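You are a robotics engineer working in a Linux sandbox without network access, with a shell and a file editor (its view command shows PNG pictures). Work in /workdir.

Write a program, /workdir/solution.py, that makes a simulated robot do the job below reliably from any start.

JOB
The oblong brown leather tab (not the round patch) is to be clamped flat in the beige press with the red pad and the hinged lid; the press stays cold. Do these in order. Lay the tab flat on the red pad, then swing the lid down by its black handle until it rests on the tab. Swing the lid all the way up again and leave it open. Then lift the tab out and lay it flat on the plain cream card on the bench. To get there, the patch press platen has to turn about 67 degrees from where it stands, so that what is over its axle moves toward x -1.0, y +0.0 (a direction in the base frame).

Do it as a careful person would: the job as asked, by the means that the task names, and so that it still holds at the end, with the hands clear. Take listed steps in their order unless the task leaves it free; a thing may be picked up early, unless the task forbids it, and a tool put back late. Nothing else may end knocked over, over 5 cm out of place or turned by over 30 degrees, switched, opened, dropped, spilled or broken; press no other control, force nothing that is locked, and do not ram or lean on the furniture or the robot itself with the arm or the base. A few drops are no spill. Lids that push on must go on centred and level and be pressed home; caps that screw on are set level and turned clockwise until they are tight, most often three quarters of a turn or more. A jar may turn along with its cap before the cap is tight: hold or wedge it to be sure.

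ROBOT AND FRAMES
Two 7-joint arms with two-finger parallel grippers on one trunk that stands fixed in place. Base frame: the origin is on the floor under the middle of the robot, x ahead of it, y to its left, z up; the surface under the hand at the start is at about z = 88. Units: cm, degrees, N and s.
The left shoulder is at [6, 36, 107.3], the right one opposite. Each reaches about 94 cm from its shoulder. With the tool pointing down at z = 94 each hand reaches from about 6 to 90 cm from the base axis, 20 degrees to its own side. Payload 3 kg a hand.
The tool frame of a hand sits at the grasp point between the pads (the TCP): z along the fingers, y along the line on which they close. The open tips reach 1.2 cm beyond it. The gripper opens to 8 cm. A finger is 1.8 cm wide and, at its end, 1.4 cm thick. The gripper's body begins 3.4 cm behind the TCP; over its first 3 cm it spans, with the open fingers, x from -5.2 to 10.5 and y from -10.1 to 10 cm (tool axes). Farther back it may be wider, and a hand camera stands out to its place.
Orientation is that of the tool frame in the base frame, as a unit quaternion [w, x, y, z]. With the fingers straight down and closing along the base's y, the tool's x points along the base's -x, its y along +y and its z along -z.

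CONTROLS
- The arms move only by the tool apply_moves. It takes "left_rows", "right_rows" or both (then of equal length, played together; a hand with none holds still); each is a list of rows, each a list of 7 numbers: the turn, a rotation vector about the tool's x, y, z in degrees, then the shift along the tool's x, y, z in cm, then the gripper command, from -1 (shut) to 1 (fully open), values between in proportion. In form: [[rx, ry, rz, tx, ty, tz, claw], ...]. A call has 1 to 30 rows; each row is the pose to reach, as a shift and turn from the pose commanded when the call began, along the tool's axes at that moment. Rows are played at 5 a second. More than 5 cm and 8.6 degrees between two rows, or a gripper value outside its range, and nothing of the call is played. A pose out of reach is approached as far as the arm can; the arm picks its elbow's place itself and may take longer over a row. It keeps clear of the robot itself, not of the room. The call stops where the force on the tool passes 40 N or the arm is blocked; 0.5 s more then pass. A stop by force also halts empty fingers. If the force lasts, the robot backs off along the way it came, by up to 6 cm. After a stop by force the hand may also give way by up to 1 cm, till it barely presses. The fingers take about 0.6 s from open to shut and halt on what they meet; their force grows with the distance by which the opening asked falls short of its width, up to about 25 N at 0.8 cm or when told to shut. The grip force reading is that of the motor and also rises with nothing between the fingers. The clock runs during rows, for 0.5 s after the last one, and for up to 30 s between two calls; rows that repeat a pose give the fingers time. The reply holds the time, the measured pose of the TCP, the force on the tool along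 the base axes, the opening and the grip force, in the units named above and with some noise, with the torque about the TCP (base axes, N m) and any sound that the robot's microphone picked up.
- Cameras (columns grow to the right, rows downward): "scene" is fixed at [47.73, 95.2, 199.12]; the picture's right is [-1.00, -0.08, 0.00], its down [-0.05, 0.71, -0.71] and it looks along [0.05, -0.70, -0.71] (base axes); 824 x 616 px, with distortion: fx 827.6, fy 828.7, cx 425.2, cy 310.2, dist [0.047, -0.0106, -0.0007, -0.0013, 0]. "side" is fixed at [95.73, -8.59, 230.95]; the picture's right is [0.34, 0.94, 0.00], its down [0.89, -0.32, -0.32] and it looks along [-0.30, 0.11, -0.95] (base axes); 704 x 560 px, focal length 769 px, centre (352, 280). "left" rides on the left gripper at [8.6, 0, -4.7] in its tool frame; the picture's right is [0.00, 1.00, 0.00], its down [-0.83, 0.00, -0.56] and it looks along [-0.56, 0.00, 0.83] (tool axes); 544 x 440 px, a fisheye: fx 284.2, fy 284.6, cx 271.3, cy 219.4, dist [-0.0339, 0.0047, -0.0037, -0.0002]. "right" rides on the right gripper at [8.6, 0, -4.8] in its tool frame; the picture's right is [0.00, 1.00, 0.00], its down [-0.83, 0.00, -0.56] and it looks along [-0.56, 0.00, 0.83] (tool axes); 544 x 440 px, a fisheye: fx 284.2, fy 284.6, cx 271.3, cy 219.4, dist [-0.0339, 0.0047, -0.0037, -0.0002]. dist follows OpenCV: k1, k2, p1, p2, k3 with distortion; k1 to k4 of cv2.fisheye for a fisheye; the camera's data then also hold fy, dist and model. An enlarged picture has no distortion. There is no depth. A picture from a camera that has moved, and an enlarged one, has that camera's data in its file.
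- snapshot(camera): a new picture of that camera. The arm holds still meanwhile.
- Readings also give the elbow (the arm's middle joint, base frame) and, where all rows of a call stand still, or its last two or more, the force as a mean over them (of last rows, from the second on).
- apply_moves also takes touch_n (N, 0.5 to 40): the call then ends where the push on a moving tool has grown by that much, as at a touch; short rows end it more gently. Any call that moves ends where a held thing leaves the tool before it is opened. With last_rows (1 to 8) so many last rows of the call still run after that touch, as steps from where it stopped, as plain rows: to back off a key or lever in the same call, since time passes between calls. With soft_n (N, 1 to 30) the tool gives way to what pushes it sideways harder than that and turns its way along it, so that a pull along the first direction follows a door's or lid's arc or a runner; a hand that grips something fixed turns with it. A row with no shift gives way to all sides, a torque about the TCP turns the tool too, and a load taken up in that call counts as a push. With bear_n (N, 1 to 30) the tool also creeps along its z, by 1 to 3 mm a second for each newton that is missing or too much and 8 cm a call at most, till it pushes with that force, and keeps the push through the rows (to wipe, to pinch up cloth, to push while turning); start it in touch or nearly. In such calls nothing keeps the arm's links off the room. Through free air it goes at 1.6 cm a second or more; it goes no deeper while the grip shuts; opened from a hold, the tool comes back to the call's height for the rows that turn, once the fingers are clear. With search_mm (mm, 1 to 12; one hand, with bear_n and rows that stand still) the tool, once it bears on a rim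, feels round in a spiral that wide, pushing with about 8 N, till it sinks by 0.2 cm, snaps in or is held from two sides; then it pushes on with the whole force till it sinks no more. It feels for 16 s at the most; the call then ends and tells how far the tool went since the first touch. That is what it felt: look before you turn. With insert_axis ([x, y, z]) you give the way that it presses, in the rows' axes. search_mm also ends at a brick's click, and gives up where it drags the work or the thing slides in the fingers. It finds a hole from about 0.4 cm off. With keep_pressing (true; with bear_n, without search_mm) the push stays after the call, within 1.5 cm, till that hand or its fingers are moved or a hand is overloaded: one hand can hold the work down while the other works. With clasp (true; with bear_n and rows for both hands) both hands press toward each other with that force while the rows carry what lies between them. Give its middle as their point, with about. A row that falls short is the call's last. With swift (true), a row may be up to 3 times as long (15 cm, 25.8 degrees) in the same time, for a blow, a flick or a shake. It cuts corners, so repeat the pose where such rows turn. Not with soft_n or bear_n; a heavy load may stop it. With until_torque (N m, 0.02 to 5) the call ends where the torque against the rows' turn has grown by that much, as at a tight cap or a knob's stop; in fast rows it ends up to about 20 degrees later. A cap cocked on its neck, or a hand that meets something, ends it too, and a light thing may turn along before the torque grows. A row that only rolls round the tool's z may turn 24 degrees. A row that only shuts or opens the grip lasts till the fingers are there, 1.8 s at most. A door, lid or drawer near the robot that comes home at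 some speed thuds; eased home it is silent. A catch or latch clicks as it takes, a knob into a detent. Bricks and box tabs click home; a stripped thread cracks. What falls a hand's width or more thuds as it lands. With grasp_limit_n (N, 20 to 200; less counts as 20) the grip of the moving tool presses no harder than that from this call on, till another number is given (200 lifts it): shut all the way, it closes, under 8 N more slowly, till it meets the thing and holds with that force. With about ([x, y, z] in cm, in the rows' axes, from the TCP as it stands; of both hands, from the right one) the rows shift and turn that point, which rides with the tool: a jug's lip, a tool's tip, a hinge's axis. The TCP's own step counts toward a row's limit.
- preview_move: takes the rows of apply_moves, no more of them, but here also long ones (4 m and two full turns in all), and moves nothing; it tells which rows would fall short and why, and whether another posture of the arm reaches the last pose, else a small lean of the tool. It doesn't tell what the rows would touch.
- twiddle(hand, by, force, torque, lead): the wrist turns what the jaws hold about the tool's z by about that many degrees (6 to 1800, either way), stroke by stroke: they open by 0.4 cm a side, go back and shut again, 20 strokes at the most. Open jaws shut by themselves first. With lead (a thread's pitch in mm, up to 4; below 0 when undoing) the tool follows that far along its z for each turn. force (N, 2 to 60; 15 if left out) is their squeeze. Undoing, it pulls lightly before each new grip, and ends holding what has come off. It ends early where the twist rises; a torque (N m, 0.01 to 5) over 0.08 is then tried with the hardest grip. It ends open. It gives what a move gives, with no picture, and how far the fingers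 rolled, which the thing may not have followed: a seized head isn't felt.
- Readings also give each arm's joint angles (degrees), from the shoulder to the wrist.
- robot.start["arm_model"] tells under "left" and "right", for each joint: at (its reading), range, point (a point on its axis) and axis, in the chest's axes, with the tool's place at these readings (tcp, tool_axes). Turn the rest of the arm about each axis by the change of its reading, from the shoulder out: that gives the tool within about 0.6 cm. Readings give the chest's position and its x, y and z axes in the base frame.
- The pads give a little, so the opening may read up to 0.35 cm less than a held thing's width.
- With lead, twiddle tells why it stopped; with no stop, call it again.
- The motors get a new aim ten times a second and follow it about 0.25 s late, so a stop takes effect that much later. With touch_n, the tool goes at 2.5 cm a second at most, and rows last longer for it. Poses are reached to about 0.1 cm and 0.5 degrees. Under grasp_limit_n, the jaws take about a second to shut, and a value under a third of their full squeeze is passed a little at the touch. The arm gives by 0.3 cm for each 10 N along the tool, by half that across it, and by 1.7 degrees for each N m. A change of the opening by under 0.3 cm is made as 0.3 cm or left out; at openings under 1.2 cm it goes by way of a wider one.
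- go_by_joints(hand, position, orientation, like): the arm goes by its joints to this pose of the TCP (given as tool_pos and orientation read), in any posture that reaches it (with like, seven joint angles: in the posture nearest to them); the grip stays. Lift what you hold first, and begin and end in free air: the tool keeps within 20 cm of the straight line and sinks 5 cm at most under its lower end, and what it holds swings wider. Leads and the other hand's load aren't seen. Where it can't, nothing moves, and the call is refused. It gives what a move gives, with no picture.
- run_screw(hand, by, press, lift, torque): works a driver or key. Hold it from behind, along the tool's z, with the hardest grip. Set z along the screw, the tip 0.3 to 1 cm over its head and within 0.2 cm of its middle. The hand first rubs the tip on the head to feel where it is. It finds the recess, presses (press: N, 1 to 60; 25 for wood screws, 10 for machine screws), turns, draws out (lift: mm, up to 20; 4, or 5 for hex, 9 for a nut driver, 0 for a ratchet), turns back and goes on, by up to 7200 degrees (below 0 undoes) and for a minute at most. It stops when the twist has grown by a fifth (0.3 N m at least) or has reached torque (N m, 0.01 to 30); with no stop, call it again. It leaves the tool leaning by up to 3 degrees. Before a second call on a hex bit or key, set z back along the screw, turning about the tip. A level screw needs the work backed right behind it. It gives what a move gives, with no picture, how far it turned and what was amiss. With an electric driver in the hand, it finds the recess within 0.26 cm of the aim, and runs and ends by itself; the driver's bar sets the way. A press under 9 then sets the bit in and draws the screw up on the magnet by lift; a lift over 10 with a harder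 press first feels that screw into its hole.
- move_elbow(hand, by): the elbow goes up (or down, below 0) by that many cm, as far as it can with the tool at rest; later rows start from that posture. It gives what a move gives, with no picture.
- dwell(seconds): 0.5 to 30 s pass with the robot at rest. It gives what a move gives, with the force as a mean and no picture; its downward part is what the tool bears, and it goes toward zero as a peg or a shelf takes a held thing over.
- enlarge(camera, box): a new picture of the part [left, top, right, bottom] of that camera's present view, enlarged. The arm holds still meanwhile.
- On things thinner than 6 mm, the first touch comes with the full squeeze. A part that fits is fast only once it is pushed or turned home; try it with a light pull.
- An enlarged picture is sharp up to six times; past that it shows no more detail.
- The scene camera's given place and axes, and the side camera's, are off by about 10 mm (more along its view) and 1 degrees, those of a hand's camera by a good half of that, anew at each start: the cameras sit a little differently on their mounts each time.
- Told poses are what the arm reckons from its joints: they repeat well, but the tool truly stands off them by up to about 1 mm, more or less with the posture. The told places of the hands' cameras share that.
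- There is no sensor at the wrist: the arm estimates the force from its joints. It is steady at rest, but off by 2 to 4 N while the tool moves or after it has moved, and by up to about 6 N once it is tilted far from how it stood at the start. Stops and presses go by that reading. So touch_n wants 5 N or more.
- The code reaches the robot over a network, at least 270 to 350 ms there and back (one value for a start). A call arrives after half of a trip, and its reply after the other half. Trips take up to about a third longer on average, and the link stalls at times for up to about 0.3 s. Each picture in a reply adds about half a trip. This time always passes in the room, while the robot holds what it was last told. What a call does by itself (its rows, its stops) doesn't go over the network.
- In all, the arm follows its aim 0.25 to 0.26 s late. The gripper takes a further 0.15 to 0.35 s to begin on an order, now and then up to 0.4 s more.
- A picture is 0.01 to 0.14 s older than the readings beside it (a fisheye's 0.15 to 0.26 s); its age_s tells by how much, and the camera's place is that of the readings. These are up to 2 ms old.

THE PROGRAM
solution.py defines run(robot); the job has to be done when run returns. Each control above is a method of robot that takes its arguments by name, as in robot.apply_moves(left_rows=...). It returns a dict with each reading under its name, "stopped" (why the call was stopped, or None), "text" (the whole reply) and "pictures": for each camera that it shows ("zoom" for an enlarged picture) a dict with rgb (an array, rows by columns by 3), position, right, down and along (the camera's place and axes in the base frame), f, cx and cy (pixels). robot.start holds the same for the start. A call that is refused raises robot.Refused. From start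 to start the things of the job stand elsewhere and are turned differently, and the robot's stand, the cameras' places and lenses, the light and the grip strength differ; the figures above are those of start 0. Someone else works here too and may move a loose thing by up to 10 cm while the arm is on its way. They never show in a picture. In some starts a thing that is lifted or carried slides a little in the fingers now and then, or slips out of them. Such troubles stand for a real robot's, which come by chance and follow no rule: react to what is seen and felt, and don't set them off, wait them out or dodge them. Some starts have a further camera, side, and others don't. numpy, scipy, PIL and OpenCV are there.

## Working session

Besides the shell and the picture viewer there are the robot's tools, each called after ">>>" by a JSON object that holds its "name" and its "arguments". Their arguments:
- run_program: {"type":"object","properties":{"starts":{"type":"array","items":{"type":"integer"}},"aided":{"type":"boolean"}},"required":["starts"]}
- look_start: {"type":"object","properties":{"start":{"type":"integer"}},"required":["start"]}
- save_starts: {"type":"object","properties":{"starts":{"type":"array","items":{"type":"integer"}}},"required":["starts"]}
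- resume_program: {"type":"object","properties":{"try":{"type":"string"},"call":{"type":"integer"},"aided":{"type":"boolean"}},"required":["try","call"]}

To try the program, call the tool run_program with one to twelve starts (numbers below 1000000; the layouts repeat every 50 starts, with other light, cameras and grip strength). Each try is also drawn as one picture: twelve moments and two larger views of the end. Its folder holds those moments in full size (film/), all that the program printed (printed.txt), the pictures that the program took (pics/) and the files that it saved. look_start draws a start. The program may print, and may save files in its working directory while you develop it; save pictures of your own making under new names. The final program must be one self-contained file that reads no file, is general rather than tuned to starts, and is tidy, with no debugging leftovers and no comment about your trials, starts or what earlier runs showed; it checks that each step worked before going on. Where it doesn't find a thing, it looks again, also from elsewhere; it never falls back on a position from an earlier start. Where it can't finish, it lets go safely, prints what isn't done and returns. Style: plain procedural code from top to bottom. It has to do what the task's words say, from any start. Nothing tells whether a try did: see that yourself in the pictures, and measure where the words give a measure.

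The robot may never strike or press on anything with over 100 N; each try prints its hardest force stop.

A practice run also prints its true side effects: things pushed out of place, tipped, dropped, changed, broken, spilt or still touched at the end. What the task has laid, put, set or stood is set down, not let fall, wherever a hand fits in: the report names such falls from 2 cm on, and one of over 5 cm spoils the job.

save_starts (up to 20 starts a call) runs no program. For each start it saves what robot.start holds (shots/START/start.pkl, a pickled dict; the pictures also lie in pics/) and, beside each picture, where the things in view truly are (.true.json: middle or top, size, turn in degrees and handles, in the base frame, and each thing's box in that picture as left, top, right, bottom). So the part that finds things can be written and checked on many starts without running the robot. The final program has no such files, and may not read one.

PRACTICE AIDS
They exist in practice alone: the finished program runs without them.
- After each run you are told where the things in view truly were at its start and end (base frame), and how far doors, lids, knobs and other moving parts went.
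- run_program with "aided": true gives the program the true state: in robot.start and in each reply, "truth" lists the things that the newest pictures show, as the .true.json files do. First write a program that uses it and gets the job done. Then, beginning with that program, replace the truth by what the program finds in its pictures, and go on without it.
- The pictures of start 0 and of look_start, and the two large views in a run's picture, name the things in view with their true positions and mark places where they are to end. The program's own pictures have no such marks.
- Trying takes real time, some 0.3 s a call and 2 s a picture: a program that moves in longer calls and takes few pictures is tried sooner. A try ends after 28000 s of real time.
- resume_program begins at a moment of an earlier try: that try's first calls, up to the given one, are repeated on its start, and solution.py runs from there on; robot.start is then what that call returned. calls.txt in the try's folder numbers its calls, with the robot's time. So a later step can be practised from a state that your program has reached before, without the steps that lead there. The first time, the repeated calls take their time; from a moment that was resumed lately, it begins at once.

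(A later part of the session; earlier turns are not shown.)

>>> {"name": "run_program", "arguments": {"starts": [5011,5067,5119,5170,5232,5298,5304,5378,5400,5464,5508,5566]}}

```text
start 5011: the program ran to its end; ended at 243 s after 154 calls; force stops 0; side effects: none; picture: runs/032_start5011/film.png
truly, at the start (base frame, cm): leather tab middle [45.5, -7.0, 88.2], turned 131.0 degrees; patch press pad top [77.0, -12.9, 93.2], turned -90.0 degrees; patch press platen middle [81.9, -12.9, 107.8], turned to 69.6 degrees (shut 0.0, open 70.0); laundry card middle [50.5, 10.3, 88.0], turned -164.0 degrees
truly, at the end (base frame, cm): leather tab middle [50.8, 10.4, 88.3], turned 15.0 degrees; patch press pad top [77.0, -12.9, 93.2], turned -90.0 degrees; patch press platen middle [82.0, -12.9, 107.8], turned to 69.9 degrees (shut 0.0, open 70.0); laundry card middle [50.5, 10.3, 88.0], turned -164.0 degrees
truly, parts that move: patch press platen turns from 0 (shut) to 70 (open) degrees: 69.6 at the start, 2.5 to 70 on the way, 69.9 at the end; patch press heat dial turns from 0 (shut) to 180 (open) degrees: 0 at the start, 0 to 0 on the way, 0 at the end; kitchen scale tare button slides from 0 (shut) to 2 (open) mm: -0 at the start, -0 to -0 on the way, -0 at the end; eyelet press lever turns from 0 (shut) to 28 (open) degrees: -0 at the start, -0 to -0 on the way, -0 at the end; yarn winder turning plate turns from 0 (shut) to 360 (open) degrees: -0 at the start, -0 to -0 on the way, -0 at the end; label printer print button slides from 0 (shut) to 3 (open) mm: -0 at the start, -0 to -0 on the way, -0 at the end; yarn winder crank turns from 0 (shut) to 360 (open) degrees: -0 at the start, -0 to -0 on the way, -0 at the end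; battery tester test button slides from 0 (shut) to 3 (open) mm: -0 at the start, -0 to -0 on the way, -0 at the end
The tab was clamped and lies on the card; the press is open.

start 5067: the program ran to its end; ended at 250 s after 155 calls; force stops 0; side effects: none; picture: runs/032_start5067/film.png
truly, at the start (base frame, cm): leather tab middle [49.3, 2.3, 88.2], turned 167.0 degrees; patch press pad top [77.0, -12.9, 93.2], turned -90.0 degrees; patch press platen middle [81.9, -12.9, 107.8], turned to 69.6 degrees (shut 0.0, open 70.0); laundry card middle [36.2, 11.0, 88.0], turned 78.0 degrees
truly, at the end (base frame, cm): leather tab middle [36.4, 11.3, 88.3], turned 78.0 degrees; patch press pad top [77.0, -12.9, 93.2], turned -90.0 degrees; patch press platen middle [82.0, -12.9, 107.8], turned to 69.9 degrees (shut 0.0, open 70.0); laundry card middle [36.2, 11.0, 88.0], turned 78.0 degrees
truly, parts that move: patch press platen turns from 0 (shut) to 70 (open) degrees: 69.6 at the start, 2.5 to 70 on the way, 69.9 at the end; patch press heat dial turns from 0 (shut) to 180 (open) degrees: 0 at the start, 0 to 0 on the way, 0 at the end; kitchen scale tare button slides from 0 (shut) to 2 (open) mm: -0 at the start, -0 to -0 on the way, -0 at the end; eyelet press lever turns from 0 (shut) to 28 (open) degrees: -0 at the start, -0 to -0 on the way, -0 at the end; yarn winder turning plate turns from 0 (shut) to 360 (open) degrees: -0 at the start, -0 to -0 on the way, -0 at the end; yarn winder crank turns from 0 (shut) to 360 (open) degrees: -0 at the start, -0 to -0 on the way, -0 at the end; label printer print button slides from 0 (shut) to 3 (open) mm: -0 at the start, -0 to -0 on the way, -0 at the end
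The tab was clamped and lies on the card; the press is open.

start 5119: the program ran to its end; ended at 256 s after 168 calls; force stops 0; side effects: none; picture: runs/032_start5119/film.png
truly, at the start (base frame, cm): leather tab middle [44.7, -8.3, 88.2], turned -77.0 degrees; patch press pad top [77.0, -12.9, 93.2], turned -90.0 degrees; patch press platen middle [81.9, -12.9, 107.8], turned to 69.6 degrees (shut 0.0, open 70.0); laundry card middle [44.9, 12.4, 88.0], turned 135.0 degrees
truly, at the end (base frame, cm): leather tab middle [44.7, 12.5, 88.3], turned -45.0 degrees; patch press pad top [77.0, -12.9, 93.2], turned -90.0 degrees; patch press platen middle [82.0, -12.9, 107.8], turned to 69.9 degrees (shut 0.0, open 70.0); laundry card middle [44.9, 12.4, 88.0], turned 135.0 degrees
truly, parts that move: patch press platen turns from 0 (shut) to 70 (open) degrees: 69.6 at the start, 2.5 to 70 on the way, 69.9 at the end; patch press heat dial turns from 0 (shut) to 180 (open) degrees: 0 at the start, 0 to 0 on the way, 0 at the end; kitchen scale tare button slides from 0 (shut) to 2 (open) mm: -0 at the start, -0 to -0 on the way, -0 at the end; eyelet press lever turns from 0 (shut) to 28 (open) degrees: -0 at the start, -0 to -0 on the way, -0 at the end; yarn winder turning plate turns from 0 (shut) to 360 (open) degrees: -0 at the start, -0 to -0 on the way, -0 at the end; label printer print button slides from 0 (shut) to 3 (open) mm: -0 at the start, -0 to -0 on the way, -0 at the end; yarn winder crank turns from 0 (shut) to 360 (open) degrees: -0 at the start, -0 to -0 on the way, -0 at the end; battery tester test button slides from 0 (shut) to 3 (open) mm: -0 at the start, -0 to -0 on the way, -0 at the end
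The tab was clamped and lies on the card; the press is open.

start 5170: the program ran to its end; ended at 297 s after 208 calls; force stops 0; side effects: none; picture: runs/032_start5170/film.png
truly, at the start (base frame, cm): leather tab middle [39.8, 16.7, 88.2], turned -178.0 degrees; patch press pad top [77.0, -12.9, 93.2], turned -90.0 degrees; patch press platen middle [81.9, -12.9, 107.8], turned to 69.6 degrees (shut 0.0, open 70.0); laundry card middle [54.0, 22.5, 88.0], turned -111.0 degrees
truly, at the end (base frame, cm): leather tab middle [53.9, 22.6, 88.3], turned -111.0 degrees; patch press pad top [77.0, -12.9, 93.2], turned -90.0 degrees; patch press platen middle [82.0, -12.9, 107.8], turned to 69.9 degrees (shut 0.0, open 70.0); laundry card middle [54.0, 22.5, 88.0], turned -111.0 degrees
truly, parts that move: patch press platen turns from 0 (shut) to 70 (open) degrees: 69.6 at the start, 2.5 to 70 on the way, 69.9 at the end; patch press heat dial turns from 0 (shut) to 180 (open) degrees: 0 at the start, 0 to 0 on the way, 0 at the end; kitchen scale tare button slides from 0 (shut) to 2 (open) mm: -0 at the start, -0 to -0 on the way, -0 at the end; eyelet press lever turns from 0 (shut) to 28 (open) degrees: -0 at the start, -0 to -0 on the way, -0 at the end; battery tester test button slides from 0 (shut) to 3 (open) mm: -0 at the start, -0 to -0 on the way, -0 at the end; label printer print button slides from 0 (shut) to 3 (open) mm: -0 at the start, -0 to -0 on the way, -0 at the end; yarn winder turning plate turns from 0 (shut) to 360 (open) degrees: -0 at the start, -0 to -0 on the way, -0 at the end; yarn winder crank turns from 0 (shut) to 360 (open) degrees: -0 at the start, -0 to -0 on the way, -0 at the end
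The tab slipped out of the fingers and is taken up again.
The tab slipped out of the fingers and is taken up again.
The tab was clamped and lies on the card; the press is open.

start 5232: the program ran to its end; ended at 241 s after 153 calls; force stops 0; side effects: none; picture: runs/032_start5232/film.png
truly, at the start (base frame, cm): leather tab middle [47.5, -14.6, 88.2], turned -122.0 degrees; patch press pad top [77.0, -12.9, 93.2], turned -90.0 degrees; patch press platen middle [81.9, -12.9, 107.8], turned to 69.6 degrees (shut 0.0, open 70.0); laundry card middle [56.6, 24.9, 88.0], turned -33.0 degrees
truly, at the end (base frame, cm): leather tab middle [56.4, 24.8, 88.3], turned -33.0 degrees; patch press pad top [77.0, -12.9, 93.2], turned -90.0 degrees; patch press platen middle [82.0, -12.9, 107.8], turned to 69.9 degrees (shut 0.0, open 70.0); laundry card middle [56.6, 24.9, 88.0], turned -33.0 degrees
truly, parts that move: patch press platen turns from 0 (shut) to 70 (open) degrees: 69.6 at the start, 2.5 to 70 on the way, 69.9 at the end; patch press heat dial turns from 0 (shut) to 180 (open) degrees: 0 at the start, 0 to 0 on the way, 0 at the end; kitchen scale tare button slides from 0 (shut) to 2 (open) mm: -0 at the start, -0 to -0 on the way, -0 at the end; eyelet press lever turns from 0 (shut) to 28 (open) degrees: -0 at the start, -0 to -0 on the way, -0 at the end; battery tester test button slides from 0 (shut) to 3 (open) mm: -0 at the start, -0 to -0 on the way, -0 at the end; label printer print button slides from 0 (shut) to 3 (open) mm: -0 at the start, -0 to -0 on the way, -0 at the end; yarn winder turning plate turns from 0 (shut) to 360 (open) degrees: -0 at the start, -0 to -0 on the way, -0 at the end; yarn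 winder crank turns from 0 (shut) to 360 (open) degrees: -0 at the start, -0 to -0 on the way, -0 at the end
The tab was clamped and lies on the card; the press is open.

start 5298: the program ran to its end; ended at 239 s after 154 calls; force stops 0; side effects: none; picture: runs/032_start5298/film.png
truly, at the start (base frame, cm): leather tab middle [42.7, 5.7, 88.2], turned 163.0 degrees; patch press pad top [77.0, -12.9, 93.2], turned -90.0 degrees; patch press platen middle [81.9, -12.9, 107.8], turned to 69.6 degrees (shut 0.0, open 70.0); laundry card middle [41.8, 26.6, 88.0], turned 114.0 degrees
truly, at the end (base frame, cm): leather tab middle [41.6, 26.6, 88.3], turned -65.0 degrees; patch press pad top [77.0, -12.9, 93.2], turned -90.0 degrees; patch press platen middle [82.0, -12.9, 107.8], turned to 69.9 degrees (shut 0.0, open 70.0); laundry card middle [41.8, 26.6, 88.0], turned 114.0 degrees
truly, parts that move: patch press platen turns from 0 (shut) to 70 (open) degrees: 69.6 at the start, 2.5 to 70 on the way, 69.9 at the end; patch press heat dial turns from 0 (shut) to 180 (open) degrees: 0 at the start, 0 to 0 on the way, 0 at the end; kitchen scale tare button slides from 0 (shut) to 2 (open) mm: -0 at the start, -0 to -0 on the way, -0 at the end; eyelet press lever turns from 0 (shut) to 28 (open) degrees: -0 at the start, -0 to -0 on the way, -0 at the end; battery tester test button slides from 0 (shut) to 3 (open) mm: -0 at the start, -0 to -0 on the way, -0 at the end; yarn winder turning plate turns from 0 (shut) to 360 (open) degrees: -0 at the start, -0 to -0 on the way, -0 at the end; label printer print button slides from 0 (shut) to 3 (open) mm: -0 at the start, -0 to -0 on the way, -0 at the end; yarn winder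 crank turns from 0 (shut) to 360 (open) degrees: -0 at the start, -0 to -0 on the way, -0 at the end
The tab was clamped and lies on the card; the press is open.

start 5304: the program ran to its end; ended at 258 s after 153 calls; force stops 0; side effects: none; picture: runs/032_start5304/film.png
truly, at the start (base frame, cm): leather tab middle [55.3, -4.7, 88.2], turned -63.0 degrees; patch press pad top [77.0, -17.9, 93.2], turned -90.0 degrees; patch press platen middle [81.9, -17.9, 107.8], turned to 69.6 degrees (shut 0.0, open 70.0); laundry card middle [44.2, 17.4, 88.0], turned 147.0 degrees
truly, at the end (base frame, cm): leather tab middle [44.1, 17.3, 88.3], turned -33.0 degrees; patch press pad top [77.0, -17.9, 93.2], turned -90.0 degrees; patch press platen middle [82.0, -17.9, 107.8], turned to 69.9 degrees (shut 0.0, open 70.0); laundry card middle [44.2, 17.4, 88.0], turned 147.0 degrees; iron-on patch middle [50.0, -35.0, 88.1], turned 90.0 degrees
truly, parts that move: patch press platen turns from 0 (shut) to 70 (open) degrees: 69.6 at the start, 2.5 to 70 on the way, 69.9 at the end; patch press heat dial turns from 0 (shut) to 180 (open) degrees: 0 at the start, 0 to 0 on the way, 0 at the end; kitchen scale tare button slides from 0 (shut) to 2 (open) mm: -0 at the start, -0 to -0 on the way, -0 at the end; eyelet press lever turns from 0 (shut) to 28 (open) degrees: -0 at the start, -0 to -0 on the way, -0 at the end; battery tester test button slides from 0 (shut) to 3 (open) mm: -0 at the start, -0 to -0 on the way, -0 at the end; yarn winder turning plate turns from 0 (shut) to 360 (open) degrees: -0 at the start, -0 to -0 on the way, -0 at the end; yarn winder crank turns from 0 (shut) to 360 (open) degrees: -0 at the start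, -0 to -0 on the way, -0 at the end
The tab was clamped and lies on the card; the press is open.

start 5378: the program ran to its end; ended at 249 s after 154 calls; force stops 0; side effects: none; picture: runs/032_start5378/film.png
truly, at the start (base frame, cm): leather tab middle [43.0, 3.0, 88.2], turned 170.0 degrees; patch press pad top [77.0, -17.9, 93.2], turned -90.0 degrees; patch press platen middle [81.9, -17.9, 107.8], turned to 69.6 degrees (shut 0.0, open 70.0); laundry card middle [46.8, 19.4, 88.0], turned -46.0 degrees
truly, at the end (base frame, cm): leather tab middle [46.6, 19.5, 88.3], turned 135.0 degrees; patch press pad top [77.0, -17.9, 93.2], turned -90.0 degrees; patch press platen middle [82.0, -17.9, 107.8], turned to 69.9 degrees (shut 0.0, open 70.0); laundry card middle [46.8, 19.4, 88.0], turned -46.0 degrees; iron-on patch middle [50.0, -35.0, 88.1], turned 90.0 degrees
truly, parts that move: patch press platen turns from 0 (shut) to 70 (open) degrees: 69.6 at the start, 2.5 to 70 on the way, 69.9 at the end; patch press heat dial turns from 0 (shut) to 180 (open) degrees: 0 at the start, 0 to 0 on the way, 0 at the end; kitchen scale tare button slides from 0 (shut) to 2 (open) mm: -0 at the start, -0 to -0 on the way, -0 at the end; eyelet press lever turns from 0 (shut) to 28 (open) degrees: -0 at the start, -0 to -0 on the way, -0 at the end; battery tester test button slides from 0 (shut) to 3 (open) mm: -0 at the start, -0 to -0 on the way, -0 at the end; yarn winder turning plate turns from 0 (shut) to 360 (open) degrees: -0 at the start, -0 to -0 on the way, -0 at the end; yarn winder crank turns from 0 (shut) to 360 (open) degrees: -0 at the start, -0 to -0 on the way, -0 at the end
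The tab was clamped and lies on the card; the press is open.

start 5400: the program ran to its end; ended at 268 s after 169 calls; force stops 0; side effects: none; picture: runs/032_start5400/film.png
truly, at the start (base frame, cm): leather tab middle [44.0, 1.7, 88.2], turned 35.0 degrees; patch press pad top [82.0, -2.9, 93.2], turned -90.0 degrees; patch press platen middle [86.9, -2.9, 107.8], turned to 69.6 degrees (shut 0.0, open 70.0); laundry card middle [45.2, 25.5, 88.0], turned 60.0 degrees
truly, at the end (base frame, cm): leather tab middle [45.2, 25.6, 88.3], turned 60.0 degrees; patch press pad top [82.0, -2.9, 93.2], turned -90.0 degrees; patch press platen middle [86.9, -2.9, 107.8], turned to 69.6 degrees (shut 0.0, open 70.0); laundry card middle [45.2, 25.5, 88.0], turned 60.0 degrees
truly, parts that move: patch press platen turns from 0 (shut) to 70 (open) degrees: 69.6 at the start, 2.5 to 69.9 on the way, 69.6 at the end; patch press heat dial turns from 0 (shut) to 180 (open) degrees: 0 at the start, 0 to 0 on the way, 0 at the end; kitchen scale tare button slides from 0 (shut) to 2 (open) mm: -0 at the start, -0 to -0 on the way, -0 at the end; eyelet press lever turns from 0 (shut) to 28 (open) degrees: -0 at the start, -0 to -0 on the way, -0 at the end; yarn winder turning plate turns from 0 (shut) to 360 (open) degrees: -0 at the start, -0 to -0 on the way, -0 at the end; label printer print button slides from 0 (shut) to 3 (open) mm: -0 at the start, -0 to -0 on the way, -0 at the end; yarn winder crank turns from 0 (shut) to 360 (open) degrees: -0 at the start, -0 to -0 on the way, -0 at the end; battery tester test button slides from 0 (shut) to 3 (open) mm: -0 at the start, -0 to -0 on the way, -0 at the end
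The tab was clamped and lies on the card; the press is open.

start 5464: the program ran to its end; ended at 275 s after 170 calls; force stops 0; side effects: none; picture: runs/032_start5464/film.png
truly, at the start (base frame, cm): leather tab middle [50.1, 14.8, 88.2], turned -37.0 degrees; patch press pad top [82.0, -2.9, 93.2], turned -90.0 degrees; patch press platen middle [86.9, -2.9, 107.8], turned to 69.6 degrees (shut 0.0, open 70.0); laundry card middle [60.4, 43.8, 88.0], turned -135.0 degrees
truly, at the end (base frame, cm): leather tab middle [60.6, 44.1, 88.3], turned -135.0 degrees; patch press pad top [82.0, -2.9, 93.2], turned -90.0 degrees; patch press platen middle [87.0, -2.9, 107.8], turned to 69.9 degrees (shut 0.0, open 70.0); laundry card middle [60.4, 43.8, 88.0], turned -135.0 degrees
truly, parts that move: patch press platen turns from 0 (shut) to 70 (open) degrees: 69.6 at the start, 2.5 to 70 on the way, 69.9 at the end; patch press heat dial turns from 0 (shut) to 180 (open) degrees: 0 at the start, 0 to 0 on the way, 0 at the end; kitchen scale tare button slides from 0 (shut) to 2 (open) mm: -0 at the start, -0 to -0 on the way, -0 at the end; eyelet press lever turns from 0 (shut) to 28 (open) degrees: -0 at the start, -0 to -0 on the way, -0 at the end; battery tester test button slides from 0 (shut) to 3 (open) mm: -0 at the start, -0 to -0 on the way, -0 at the end; label printer print button slides from 0 (shut) to 3 (open) mm: -0 at the start, -0 to -0 on the way, -0 at the end; yarn winder turning plate turns from 0 (shut) to 360 (open) degrees: -0 at the start, -0 to -0 on the way, -0 at the end; yarn winder crank turns from 0 (shut) to 360 (open) degrees: -0 at the start, -0 to -0 on the way, -0 at the end
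The tab was clamped and lies on the card; the press is open.

start 5508: the program ran to its end; ended at 248 s after 154 calls; force stops 0; side effects: none; picture: runs/032_start5508/film.png
truly, at the start (base frame, cm): leather tab middle [51.6, 6.5, 88.2], turned -142.0 degrees; patch press pad top [77.0, 2.2, 93.2], turned -90.0 degrees; patch press platen middle [81.9, 2.2, 107.8], turned to 69.6 degrees (shut 0.0, open 70.0); laundry card middle [55.6, 47.1, 88.0], turned 73.0 degrees
truly, at the end (base frame, cm): leather tab middle [55.5, 47.2, 88.3], turned -107.0 degrees; patch press pad top [77.0, 2.2, 93.2], turned -90.0 degrees; patch press platen middle [82.0, 2.2, 107.8], turned to 69.9 degrees (shut 0.0, open 70.0); laundry card middle [55.6, 47.1, 88.0], turned 73.0 degrees
truly, parts that move: patch press platen turns from 0 (shut) to 70 (open) degrees: 69.6 at the start, 2.5 to 70 on the way, 69.9 at the end; patch press heat dial turns from 0 (shut) to 180 (open) degrees: 0 at the start, 0 to 0 on the way, 0 at the end; kitchen scale tare button slides from 0 (shut) to 2 (open) mm: -0 at the start, -0 to -0 on the way, -0 at the end; eyelet press lever turns from 0 (shut) to 28 (open) degrees: -0 at the start, -0 to -0 on the way, -0 at the end; battery tester test button slides from 0 (shut) to 3 (open) mm: -0 at the start, -0 to -0 on the way, -0 at the end; label printer print button slides from 0 (shut) to 3 (open) mm: -0 at the start, -0 to -0 on the way, -0 at the end; yarn winder turning plate turns from 0 (shut) to 360 (open) degrees: -0 at the start, -0 to -0 on the way, -0 at the end; yarn winder crank turns from 0 (shut) to 360 (open) degrees: -0 at the start, -0 to -0 on the way, -0 at the end
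The tab was clamped and lies on the card; the press is open.

start 5566: the program ran to its end; ended at 270 s after 170 calls; force stops 0; side effects: none; picture: runs/032_start5566/film.png
truly, at the start (base frame, cm): leather tab middle [57.3, 1.0, 88.2], turned -109.0 degrees; patch press pad top [77.0, -7.9, 93.2], turned -90.0 degrees; patch press platen middle [81.9, -7.9, 107.8], turned to 69.6 degrees (shut 0.0, open 70.0); laundry card middle [44.2, 19.7, 88.0], turned -45.0 degrees
truly, at the end (base frame, cm): leather tab middle [43.9, 19.7, 88.3], turned -45.0 degrees; patch press pad top [77.0, -7.9, 93.2], turned -90.0 degrees; patch press platen middle [82.0, -7.9, 107.8], turned to 69.9 degrees (shut 0.0, open 70.0); laundry card middle [44.2, 19.7, 88.0], turned -45.0 degrees
truly, parts that move: patch press platen turns from 0 (shut) to 70 (open) degrees: 69.6 at the start, 2.5 to 70 on the way, 69.9 at the end; patch press heat dial turns from 0 (shut) to 180 (open) degrees: 0 at the start, 0 to 0 on the way, 0 at the end; kitchen scale tare button slides from 0 (shut) to 2 (open) mm: -0 at the start, -0 to -0 on the way, -0 at the end; eyelet press lever turns from 0 (shut) to 28 (open) degrees: -0 at the start, -0 to -0 on the way, -0 at the end; yarn winder turning plate turns from 0 (shut) to 360 (open) degrees: -0 at the start, -0 to -0 on the way, -0 at the end; label printer print button slides from 0 (shut) to 3 (open) mm: -0 at the start, -0 to -0 on the way, -0 at the end; yarn winder crank turns from 0 (shut) to 360 (open) degrees: -0 at the start, -0 to -0 on the way, -0 at the end
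The tab was clamped and lies on the card; the press is open.
```

View /workdir/runs/032_start5011/film.png

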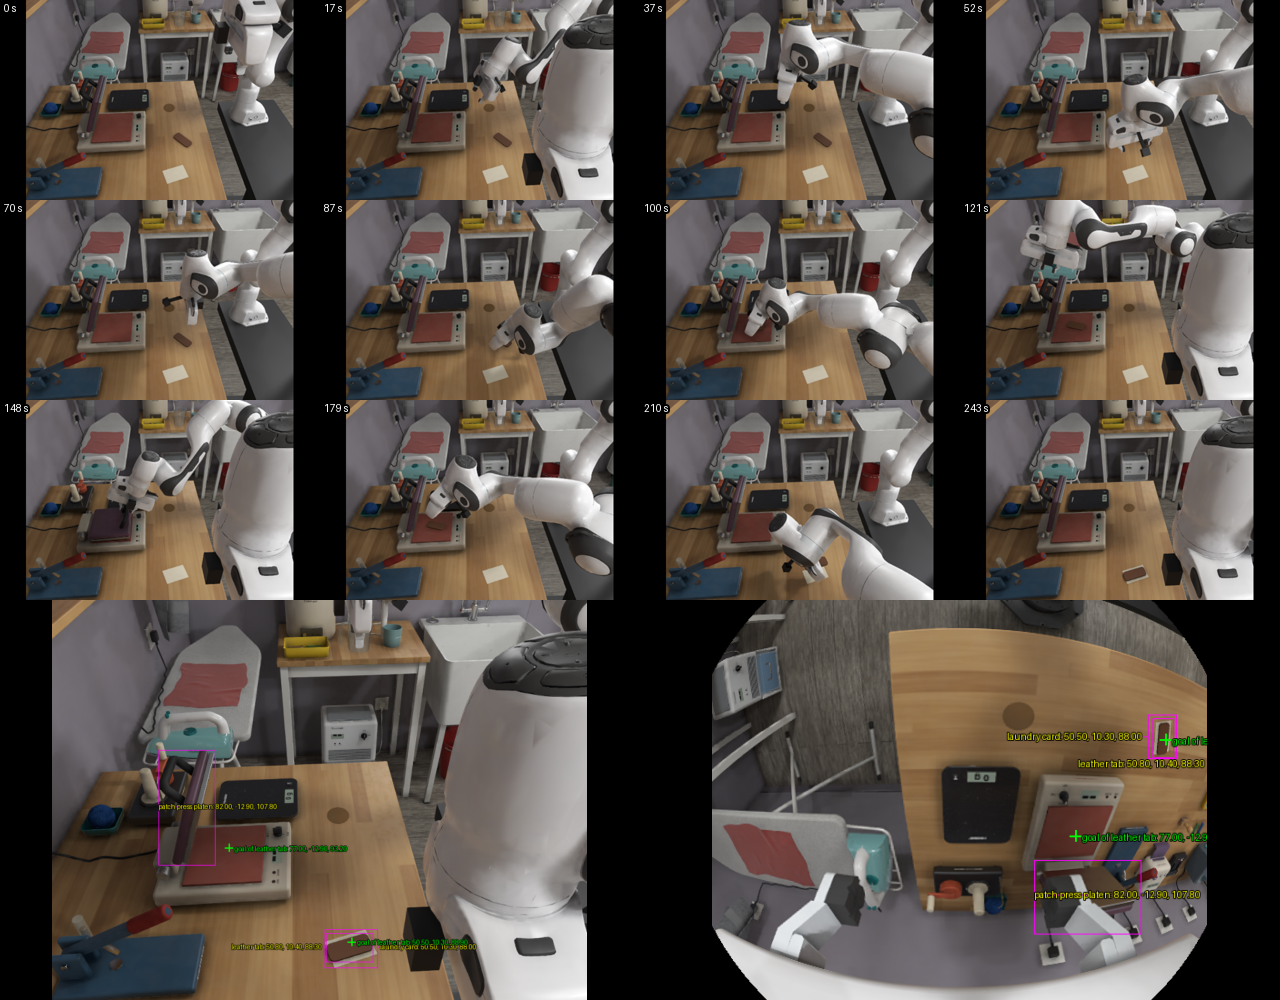

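View /workdir/runs/032_start5170/film.png

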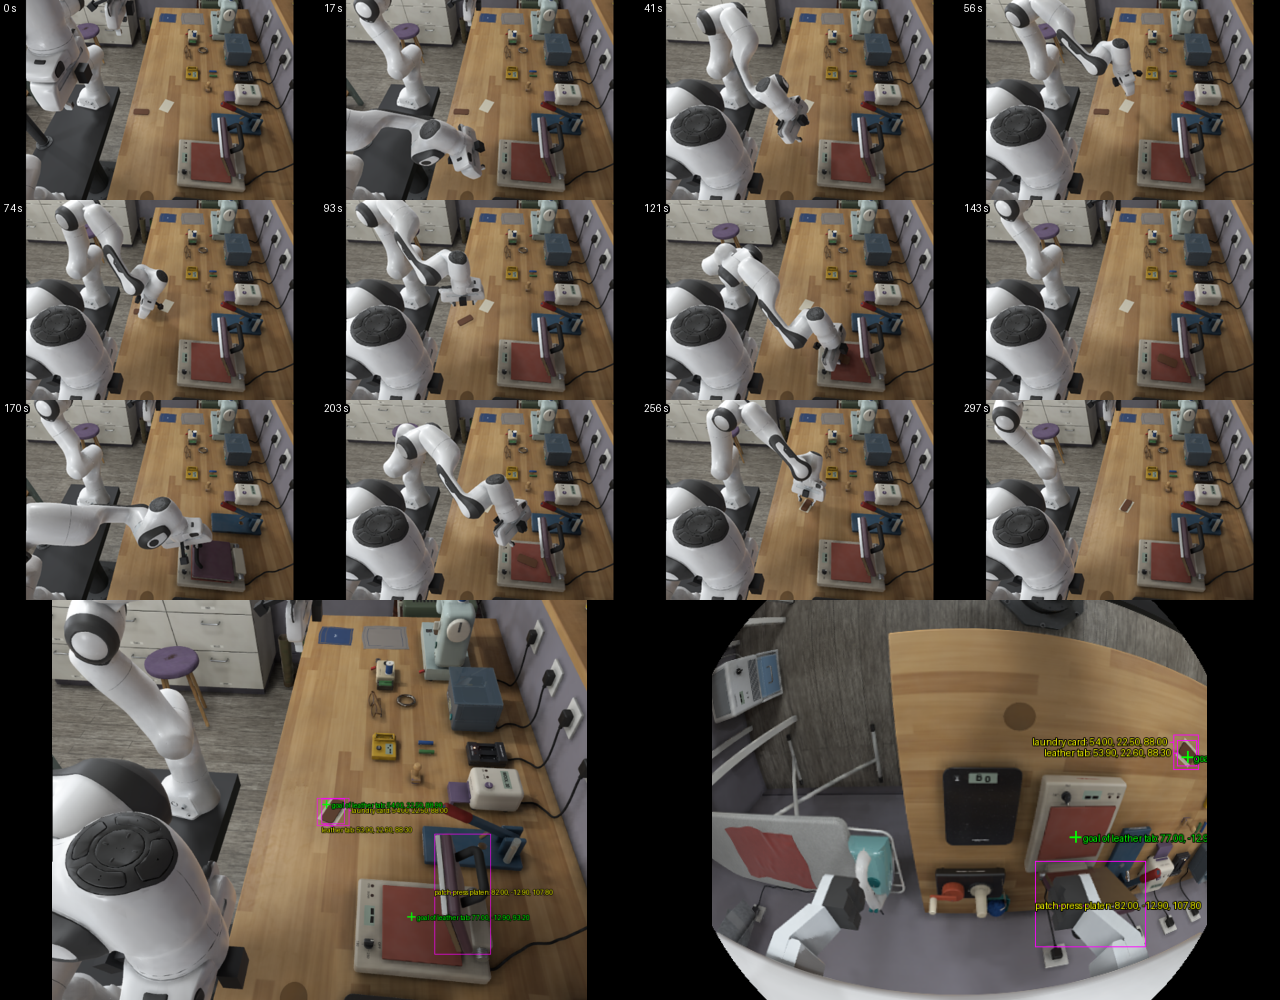

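>>> {"name": "run_program", "arguments": {"starts": [6001,6052,6103,6155,6206,6257,6309,6360,6412,6463,6515,6568]}}

```text
start 6001: the program ran to its end; ended at 405 s after 254 calls; force stops 0; side effects: none; picture: runs/033_start6001/film.png
truly, at the start (base frame, cm): leather tab middle [46.5, 20.7, 88.2], turned -71.0 degrees; patch press pad top [77.0, -2.9, 93.2], turned -90.0 degrees; patch press platen middle [81.9, -2.9, 107.8], turned to 69.6 degrees (shut 0.0, open 70.0); laundry card middle [47.8, 0.1, 88.0], turned -94.0 degrees
truly, at the end (base frame, cm): leather tab middle [47.7, 0.1, 88.3], turned -95.0 degrees; patch press pad top [77.0, -2.9, 93.2], turned -90.0 degrees; patch press platen middle [82.0, -2.9, 107.8], turned to 69.9 degrees (shut 0.0, open 70.0); laundry card middle [47.8, 0.1, 88.0], turned -94.0 degrees
truly, parts that move: patch press platen turns from 0 (shut) to 70 (open) degrees: 69.6 at the start, 2.4 to 70 on the way, 69.9 at the end; patch press heat dial turns from 0 (shut) to 180 (open) degrees: 0 at the start, 0 to 0 on the way, 0 at the end; kitchen scale tare button slides from 0 (shut) to 2 (open) mm: -0 at the start, -0 to -0 on the way, -0 at the end; eyelet press lever turns from 0 (shut) to 28 (open) degrees: -0 at the start, -0 to -0 on the way, -0 at the end; yarn winder turning plate turns from 0 (shut) to 360 (open) degrees: -0 at the start, -0 to -0 on the way, -0 at the end; battery tester test button slides from 0 (shut) to 3 (open) mm: -0 at the start, -0 to -0 on the way, -0 at the end; yarn winder crank turns from 0 (shut) to 360 (open) degrees: -0 at the start, -0 to -0 on the way, -0 at the end
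The tab slipped out of the fingers and is taken up again.
The tab slipped out of the fingers and is taken up again.
The tab slipped out of the fingers and is taken up again.
The tab slipped out of the fingers and is taken up again.
The tab was clamped and lies on the card; the press is open.

start 6052: the program ran to its end; ended at 244 s after 168 calls; force stops 0; side effects: none; picture: runs/033_start6052/film.png
truly, at the start (base frame, cm): leather tab middle [46.0, 9.6, 88.2], turned -125.0 degrees; patch press pad top [77.0, -7.9, 93.2], turned -90.0 degrees; patch press platen middle [81.9, -7.9, 107.8], turned to 69.6 degrees (shut 0.0, open 70.0); laundry card middle [56.3, 30.8, 88.0], turned 163.0 degrees
truly, at the end (base frame, cm): leather tab middle [56.2, 30.9, 88.3], turned -17.0 degrees; patch press pad top [77.0, -7.9, 93.2], turned -90.0 degrees; patch press platen middle [82.0, -7.9, 107.8], turned to 69.9 degrees (shut 0.0, open 70.0); laundry card middle [56.3, 30.8, 88.0], turned 163.0 degrees
truly, parts that move: patch press platen turns from 0 (shut) to 70 (open) degrees: 69.6 at the start, 2.5 to 70 on the way, 69.9 at the end; patch press heat dial turns from 0 (shut) to 180 (open) degrees: 0 at the start, 0 to 0 on the way, 0 at the end; kitchen scale tare button slides from 0 (shut) to 2 (open) mm: -0 at the start, -0 to -0 on the way, -0 at the end; eyelet press lever turns from 0 (shut) to 28 (open) degrees: -0 at the start, -0 to -0 on the way, -0 at the end; battery tester test button slides from 0 (shut) to 3 (open) mm: -0 at the start, -0 to -0 on the way, -0 at the end; label printer print button slides from 0 (shut) to 3 (open) mm: -0 at the start, -0 to -0 on the way, -0 at the end; yarn winder turning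 plate turns from 0 (shut) to 360 (open) degrees: -0 at the start, -0 to -0 on the way, -0 at the end; yarn winder crank turns from 0 (shut) to 360 (open) degrees: -0 at the start, -0 to -0 on the way, -0 at the end
The tab was clamped and lies on the card; the press is open.

start 6103: the program ran to its end; ended at 236 s after 153 calls; force stops 0; side effects: none; picture: runs/033_start6103/film.png
truly, at the start (base frame, cm): leather tab middle [44.9, 19.6, 88.2], turned -76.0 degrees; patch press pad top [82.0, -2.9, 93.2], turned -90.0 degrees; patch press platen middle [86.9, -2.9, 107.8], turned to 69.6 degrees (shut 0.0, open 70.0); laundry card middle [55.5, 7.3, 88.0], turned 6.0 degrees
truly, at the end (base frame, cm): leather tab middle [55.4, 7.2, 88.3], turned 6.0 degrees; patch press pad top [82.1, -3.0, 93.2], turned -89.0 degrees; patch press platen middle [87.0, -2.9, 107.8], turned to 69.7 degrees (shut 0.0, open 70.0); laundry card middle [55.5, 7.3, 88.0], turned 6.0 degrees
truly, parts that move: patch press platen turns from 0 (shut) to 70 (open) degrees: 69.6 at the start, 2.4 to 69.9 on the way, 69.7 at the end; patch press heat dial turns from 0 (shut) to 180 (open) degrees: 0 at the start, 0 to 0 on the way, 0 at the end; kitchen scale tare button slides from 0 (shut) to 2 (open) mm: -0 at the start, -0 to -0 on the way, -0 at the end; eyelet press lever turns from 0 (shut) to 28 (open) degrees: -0 at the start, -0 to -0 on the way, -0 at the end; yarn winder turning plate turns from 0 (shut) to 360 (open) degrees: -0 at the start, -0 to -0 on the way, -0 at the end; label printer print button slides from 0 (shut) to 3 (open) mm: -0 at the start, -0 to -0 on the way, -0 at the end; yarn winder crank turns from 0 (shut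) to 360 (open) degrees: -0 at the start, -0 to -0 on the way, -0 at the end
The tab was clamped and lies on the card; the press is open.

start 6155: the program ran to its end; ended at 241 s after 153 calls; force stops 0; side effects: none; picture: runs/033_start6155/film.png
truly, at the start (base frame, cm): leather tab middle [43.9, -5.0, 88.2], turned -71.0 degrees; patch press pad top [77.0, -7.9, 93.2], turned -90.0 degrees; patch press platen middle [81.9, -7.9, 107.8], turned to 69.6 degrees (shut 0.0, open 70.0); laundry card middle [51.0, 28.7, 88.0], turned -101.0 degrees
truly, at the end (base frame, cm): leather tab middle [50.8, 29.0, 88.3], turned -100.0 degrees; patch press pad top [77.0, -7.9, 93.2], turned -90.0 degrees; patch press platen middle [82.0, -7.9, 107.8], turned to 69.9 degrees (shut 0.0, open 70.0); laundry card middle [51.0, 28.7, 88.0], turned -101.0 degrees
truly, parts that move: patch press platen turns from 0 (shut) to 70 (open) degrees: 69.6 at the start, 2.6 to 70 on the way, 69.9 at the end; patch press heat dial turns from 0 (shut) to 180 (open) degrees: 0 at the start, 0 to 0 on the way, 0 at the end; kitchen scale tare button slides from 0 (shut) to 2 (open) mm: -0 at the start, -0 to -0 on the way, -0 at the end; eyelet press lever turns from 0 (shut) to 28 (open) degrees: -0 at the start, -0 to -0 on the way, -0 at the end; battery tester test button slides from 0 (shut) to 3 (open) mm: -0 at the start, -0 to -0 on the way, -0 at the end; yarn winder turning plate turns from 0 (shut) to 360 (open) degrees: -0 at the start, -0 to -0 on the way, -0 at the end; label printer print button slides from 0 (shut) to 3 (open) mm: -0 at the start, -0 to -0 on the way, -0 at the end; yarn winder crank turns from 0 (shut) to 360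 (open) degrees: -0 at the start, -0 to -0 on the way, -0 at the end
The tab was clamped and lies on the card; the press is open.

start 6206: the program ran to its end; ended at 238 s after 153 calls; force stops 0; side effects: none; picture: runs/033_start6206/film.png
truly, at the start (base frame, cm): leather tab middle [50.7, -9.3, 88.2], turned -92.0 degrees; patch press pad top [77.0, -7.9, 93.2], turned -90.0 degrees; patch press platen middle [81.9, -7.9, 107.8], turned to 69.6 degrees (shut 0.0, open 70.0); laundry card middle [52.6, 20.5, 88.0], turned 79.0 degrees
truly, at the end (base frame, cm): leather tab middle [52.6, 20.6, 88.3], turned -101.0 degrees; patch press pad top [77.0, -7.9, 93.2], turned -90.0 degrees; patch press platen middle [82.0, -7.9, 107.8], turned to 69.9 degrees (shut 0.0, open 70.0); laundry card middle [52.6, 20.5, 88.0], turned 79.0 degrees
truly, parts that move: patch press platen turns from 0 (shut) to 70 (open) degrees: 69.6 at the start, 2.4 to 70 on the way, 69.9 at the end; patch press heat dial turns from 0 (shut) to 180 (open) degrees: 0 at the start, 0 to 0 on the way, 0 at the end; kitchen scale tare button slides from 0 (shut) to 2 (open) mm: -0 at the start, -0 to -0 on the way, -0 at the end; eyelet press lever turns from 0 (shut) to 28 (open) degrees: -0 at the start, -0 to -0 on the way, -0 at the end; yarn winder turning plate turns from 0 (shut) to 360 (open) degrees: -0 at the start, -0 to -0 on the way, -0 at the end; label printer print button slides from 0 (shut) to 3 (open) mm: -0 at the start, -0 to -0 on the way, -0 at the end; yarn winder crank turns from 0 (shut) to 360 (open) degrees: -0 at the start, -0 to -0 on the way, -0 at the end
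The tab was clamped and lies on the card; the press is open.

start 6257: the program ran to its end; ended at 242 s after 154 calls; force stops 0; side effects: none; picture: runs/033_start6257/film.png
truly, at the start (base frame, cm): leather tab middle [42.7, 1.8, 88.2], turned 148.0 degrees; patch press pad top [77.0, -7.9, 93.2], turned -90.0 degrees; patch press platen middle [81.9, -7.9, 107.8], turned to 69.6 degrees (shut 0.0, open 70.0); laundry card middle [46.9, 38.3, 88.0], turned -23.0 degrees
truly, at the end (base frame, cm): leather tab middle [46.8, 38.2, 88.3], turned 157.0 degrees; patch press pad top [77.0, -7.9, 93.2], turned -90.0 degrees; patch press platen middle [82.0, -7.9, 107.8], turned to 70.0 degrees (shut 0.0, open 70.0); laundry card middle [46.9, 38.3, 88.0], turned -23.0 degrees
truly, parts that move: patch press platen turns from 0 (shut) to 70 (open) degrees: 69.6 at the start, 2.4 to 70 on the way, 70 at the end; patch press heat dial turns from 0 (shut) to 180 (open) degrees: 0 at the start, 0 to 0 on the way, 0 at the end; kitchen scale tare button slides from 0 (shut) to 2 (open) mm: -0 at the start, -0 to -0 on the way, -0 at the end; eyelet press lever turns from 0 (shut) to 28 (open) degrees: -0 at the start, -0 to -0 on the way, -0 at the end; yarn winder turning plate turns from 0 (shut) to 360 (open) degrees: -0 at the start, -0 to -0 on the way, -0 at the end; battery tester test button slides from 0 (shut) to 3 (open) mm: -0 at the start, -0 to -0 on the way, -0 at the end; label printer print button slides from 0 (shut) to 3 (open) mm: -0 at the start, -0 to -0 on the way, -0 at the end; yarn winder crank turns from 0 (shut) to 360 (open) degrees: -0 at the start, -0 to -0 on the way, -0 at the end
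The tab was clamped and lies on the card; the press is open.

start 6309: the program ran to its end; ended at 248 s after 154 calls; force stops 0; side effects: none; picture: runs/033_start6309/film.png
truly, at the start (base frame, cm): leather tab middle [47.8, 3.0, 88.2], turned 46.0 degrees; patch press pad top [77.0, -2.9, 93.2], turned -90.0 degrees; patch press platen middle [81.9, -2.9, 107.8], turned to 69.6 degrees (shut 0.0, open 70.0); laundry card middle [59.0, 27.9, 88.0], turned -142.0 degrees
truly, at the end (base frame, cm): leather tab middle [59.0, 28.1, 88.3], turned 38.0 degrees; patch press pad top [77.0, -2.9, 93.2], turned -90.0 degrees; patch press platen middle [82.0, -2.9, 107.8], turned to 69.9 degrees (shut 0.0, open 70.0); laundry card middle [59.0, 27.9, 88.0], turned -142.0 degrees
truly, parts that move: patch press platen turns from 0 (shut) to 70 (open) degrees: 69.6 at the start, 2.5 to 70 on the way, 69.9 at the end; patch press heat dial turns from 0 (shut) to 180 (open) degrees: 0 at the start, 0 to 0 on the way, 0 at the end; kitchen scale tare button slides from 0 (shut) to 2 (open) mm: -0 at the start, -0 to -0 on the way, -0 at the end; eyelet press lever turns from 0 (shut) to 28 (open) degrees: -0 at the start, -0 to -0 on the way, -0 at the end; battery tester test button slides from 0 (shut) to 3 (open) mm: -0 at the start, -0 to -0 on the way, -0 at the end; label printer print button slides from 0 (shut) to 3 (open) mm: -0 at the start, -0 to -0 on the way, -0 at the end; yarn winder turning plate turns from 0 (shut) to 360 (open) degrees: -0 at the start, -0 to -0 on the way, -0 at the end; yarn winder crank turns from 0 (shut) to 360 (open) degrees: -0 at the start, -0 to -0 on the way, -0 at the end
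The tab was clamped and lies on the card; the press is open.

start 6360: the program ran to its end; ended at 235 s after 154 calls; force stops 0; side effects: none; picture: runs/033_start6360/film.png
truly, at the start (base frame, cm): leather tab middle [42.7, 5.6, 88.2], turned -172.0 degrees; patch press pad top [77.0, -7.9, 93.2], turned -90.0 degrees; patch press platen middle [81.9, -7.9, 107.8], turned to 69.6 degrees (shut 0.0, open 70.0); laundry card middle [46.7, 18.3, 88.0], turned -100.0 degrees
truly, at the end (base frame, cm): leather tab middle [46.7, 18.3, 88.3], turned -100.0 degrees; patch press pad top [77.0, -7.9, 93.2], turned -90.0 degrees; patch press platen middle [82.0, -7.9, 107.8], turned to 69.9 degrees (shut 0.0, open 70.0); laundry card middle [46.7, 18.3, 88.0], turned -100.0 degrees
truly, parts that move: patch press platen turns from 0 (shut) to 70 (open) degrees: 69.6 at the start, 2.5 to 70 on the way, 69.9 at the end; patch press heat dial turns from 0 (shut) to 180 (open) degrees: 0 at the start, 0 to 0 on the way, 0 at the end; kitchen scale tare button slides from 0 (shut) to 2 (open) mm: -0 at the start, -0 to -0 on the way, -0 at the end; eyelet press lever turns from 0 (shut) to 28 (open) degrees: -0 at the start, -0 to -0 on the way, -0 at the end; battery tester test button slides from 0 (shut) to 3 (open) mm: -0 at the start, -0 to -0 on the way, -0 at the end; yarn winder turning plate turns from 0 (shut) to 360 (open) degrees: -0 at the start, -0 to -0 on the way, -0 at the end; label printer print button slides from 0 (shut) to 3 (open) mm: -0 at the start, -0 to -0 on the way, -0 at the end; yarn winder crank turns from 0 (shut) to 360 (open) degrees: -0 at the start, -0 to -0 on the way, -0 at the end
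The tab was clamped and lies on the card; the press is open.

start 6412: the program ran to its end; ended at 281 s after 187 calls; force stops 0; side effects: none; picture: runs/033_start6412/film.png
truly, at the start (base frame, cm): leather tab middle [59.0, 4.4, 88.2], turned 63.0 degrees; patch press pad top [82.0, -7.8, 93.2], turned -90.0 degrees; patch press platen middle [86.9, -7.8, 107.8], turned to 69.6 degrees (shut 0.0, open 70.0); laundry card middle [47.7, 3.0, 88.0], turned -12.0 degrees
truly, at the end (base frame, cm): leather tab middle [47.5, 3.0, 88.3], turned -12.0 degrees; patch press pad top [82.0, -7.8, 93.2], turned -90.0 degrees; patch press platen middle [87.0, -7.8, 107.8], turned to 69.9 degrees (shut 0.0, open 70.0); laundry card middle [47.7, 3.0, 88.0], turned -12.0 degrees
truly, parts that move: patch press platen turns from 0 (shut) to 70 (open) degrees: 69.6 at the start, 2.4 to 70 on the way, 69.9 at the end; patch press heat dial turns from 0 (shut) to 180 (open) degrees: 0 at the start, 0 to 0 on the way, 0 at the end; kitchen scale tare button slides from 0 (shut) to 2 (open) mm: -0 at the start, -0 to -0 on the way, -0 at the end; eyelet press lever turns from 0 (shut) to 28 (open) degrees: -0 at the start, -0 to -0 on the way, -0 at the end; yarn winder turning plate turns from 0 (shut) to 360 (open) degrees: -0 at the start, -0 to -0 on the way, -0 at the end; label printer print button slides from 0 (shut) to 3 (open) mm: -0 at the start, -0 to -0 on the way, -0 at the end
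The tab was clamped and lies on the card; the press is open.

start 6463: the program ran to its end; ended at 255 s after 154 calls; force stops 0; side effects: none; picture: runs/033_start6463/film.png
truly, at the start (base frame, cm): leather tab middle [44.4, -0.1, 88.2], turned -44.0 degrees; patch press pad top [77.0, -7.9, 93.2], turned -90.0 degrees; patch press platen middle [81.9, -7.9, 107.8], turned to 69.6 degrees (shut 0.0, open 70.0); laundry card middle [49.1, 41.8, 88.0], turned -160.0 degrees
truly, at the end (base frame, cm): leather tab middle [49.3, 41.9, 88.3], turned -159.0 degrees; patch press pad top [77.0, -7.9, 93.2], turned -90.0 degrees; patch press platen middle [82.0, -7.9, 107.8], turned to 69.9 degrees (shut 0.0, open 70.0); laundry card middle [49.1, 41.8, 88.0], turned -160.0 degrees
truly, parts that move: patch press platen turns from 0 (shut) to 70 (open) degrees: 69.6 at the start, 2.4 to 69.9 on the way, 69.9 at the end; patch press heat dial turns from 0 (shut) to 180 (open) degrees: 0 at the start, 0 to 0 on the way, 0 at the end; kitchen scale tare button slides from 0 (shut) to 2 (open) mm: -0 at the start, -0 to -0 on the way, -0 at the end; eyelet press lever turns from 0 (shut) to 28 (open) degrees: -0 at the start, -0 to -0 on the way, -0 at the end; battery tester test button slides from 0 (shut) to 3 (open) mm: -0 at the start, -0 to -0 on the way, -0 at the end; yarn winder turning plate turns from 0 (shut) to 360 (open) degrees: -0 at the start, -0 to -0 on the way, -0 at the end; label printer print button slides from 0 (shut) to 3 (open) mm: -0 at the start, -0 to -0 on the way, -0 at the end; yarn winder crank turns from 0 (shut) to 360 (open) degrees: -0 at the start, -0 to -0 on the way, -0 at the end
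The tab was clamped and lies on the card; the press is open.

start 6515: the program ran to its end; ended at 388 s after 252 calls; force stops 0; side effects: none; picture: runs/033_start6515/film.png
truly, at the start (base frame, cm): leather tab middle [52.8, 12.7, 88.2], turned -178.0 degrees; patch press pad top [77.0, -7.9, 93.2], turned -90.0 degrees; patch press platen middle [81.9, -7.9, 107.8], turned to 69.6 degrees (shut 0.0, open 70.0); laundry card middle [52.2, 20.0, 88.0], turned -157.0 degrees
truly, at the end (base frame, cm): leather tab middle [52.3, 20.2, 88.3], turned 23.0 degrees; patch press pad top [77.0, -7.9, 93.2], turned -90.0 degrees; patch press platen middle [82.0, -7.9, 107.8], turned to 69.9 degrees (shut 0.0, open 70.0); laundry card middle [52.2, 20.0, 88.0], turned -157.0 degrees
truly, parts that move: patch press platen turns from 0 (shut) to 70 (open) degrees: 69.6 at the start, 2.4 to 70 on the way, 69.9 at the end; patch press heat dial turns from 0 (shut) to 180 (open) degrees: 0 at the start, 0 to 0 on the way, 0 at the end; kitchen scale tare button slides from 0 (shut) to 2 (open) mm: -0 at the start, -0 to -0 on the way, -0 at the end; eyelet press lever turns from 0 (shut) to 28 (open) degrees: -0 at the start, -0 to -0 on the way, -0 at the end; battery tester test button slides from 0 (shut) to 3 (open) mm: -0 at the start, -0 to -0 on the way, -0 at the end; yarn winder turning plate turns from 0 (shut) to 360 (open) degrees: -0 at the start, -0 to -0 on the way, -0 at the end; label printer print button slides from 0 (shut) to 3 (open) mm: -0 at the start, -0 to -0 on the way, -0 at the end; yarn winder crank turns from 0 (shut) to 360 (open) degrees: -0 at the start, -0 to -0 on the way, -0 at the end
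The tab slipped out of the fingers and is taken up again.
The tab was clamped and lies on the card; the press is open.

start 6568: the program ran to its end; ended at 254 s after 155 calls; force stops 0; side effects: none; picture: runs/033_start6568/film.png
truly, at the start (base frame, cm): leather tab middle [39.6, -0.7, 88.2], turned 17.0 degrees; patch press pad top [77.0, -7.9, 93.2], turned -90.0 degrees; patch press platen middle [81.9, -7.9, 107.8], turned to 69.6 degrees (shut 0.0, open 70.0); laundry card middle [43.1, 27.4, 88.0], turned 11.0 degrees
truly, at the end (base frame, cm): leather tab middle [43.2, 27.4, 88.3], turned 11.0 degrees; patch press pad top [77.0, -7.9, 93.2], turned -90.0 degrees; patch press platen middle [82.0, -7.9, 107.8], turned to 69.9 degrees (shut 0.0, open 70.0); laundry card middle [43.1, 27.4, 88.0], turned 11.0 degrees
truly, parts that move: patch press platen turns from 0 (shut) to 70 (open) degrees: 69.6 at the start, 2.4 to 70 on the way, 69.9 at the end; patch press heat dial turns from 0 (shut) to 180 (open) degrees: 0 at the start, 0 to 0 on the way, 0 at the end; kitchen scale tare button slides from 0 (shut) to 2 (open) mm: -0 at the start, -0 to -0 on the way, -0 at the end; eyelet press lever turns from 0 (shut) to 28 (open) degrees: -0 at the start, -0 to -0 on the way, -0 at the end; battery tester test button slides from 0 (shut) to 3 (open) mm: -0 at the start, -0 to -0 on the way, -0 at the end; yarn winder turning plate turns from 0 (shut) to 360 (open) degrees: -0 at the start, -0 to -0 on the way, -0 at the end; label printer print button slides from 0 (shut) to 3 (open) mm: -0 at the start, -0 to -0 on the way, -0 at the end; yarn winder crank turns from 0 (shut) to 360 (open) degrees: -0 at the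 start, -0 to -0 on the way, -0 at the end
The tab was clamped and lies on the card; the press is open.
```

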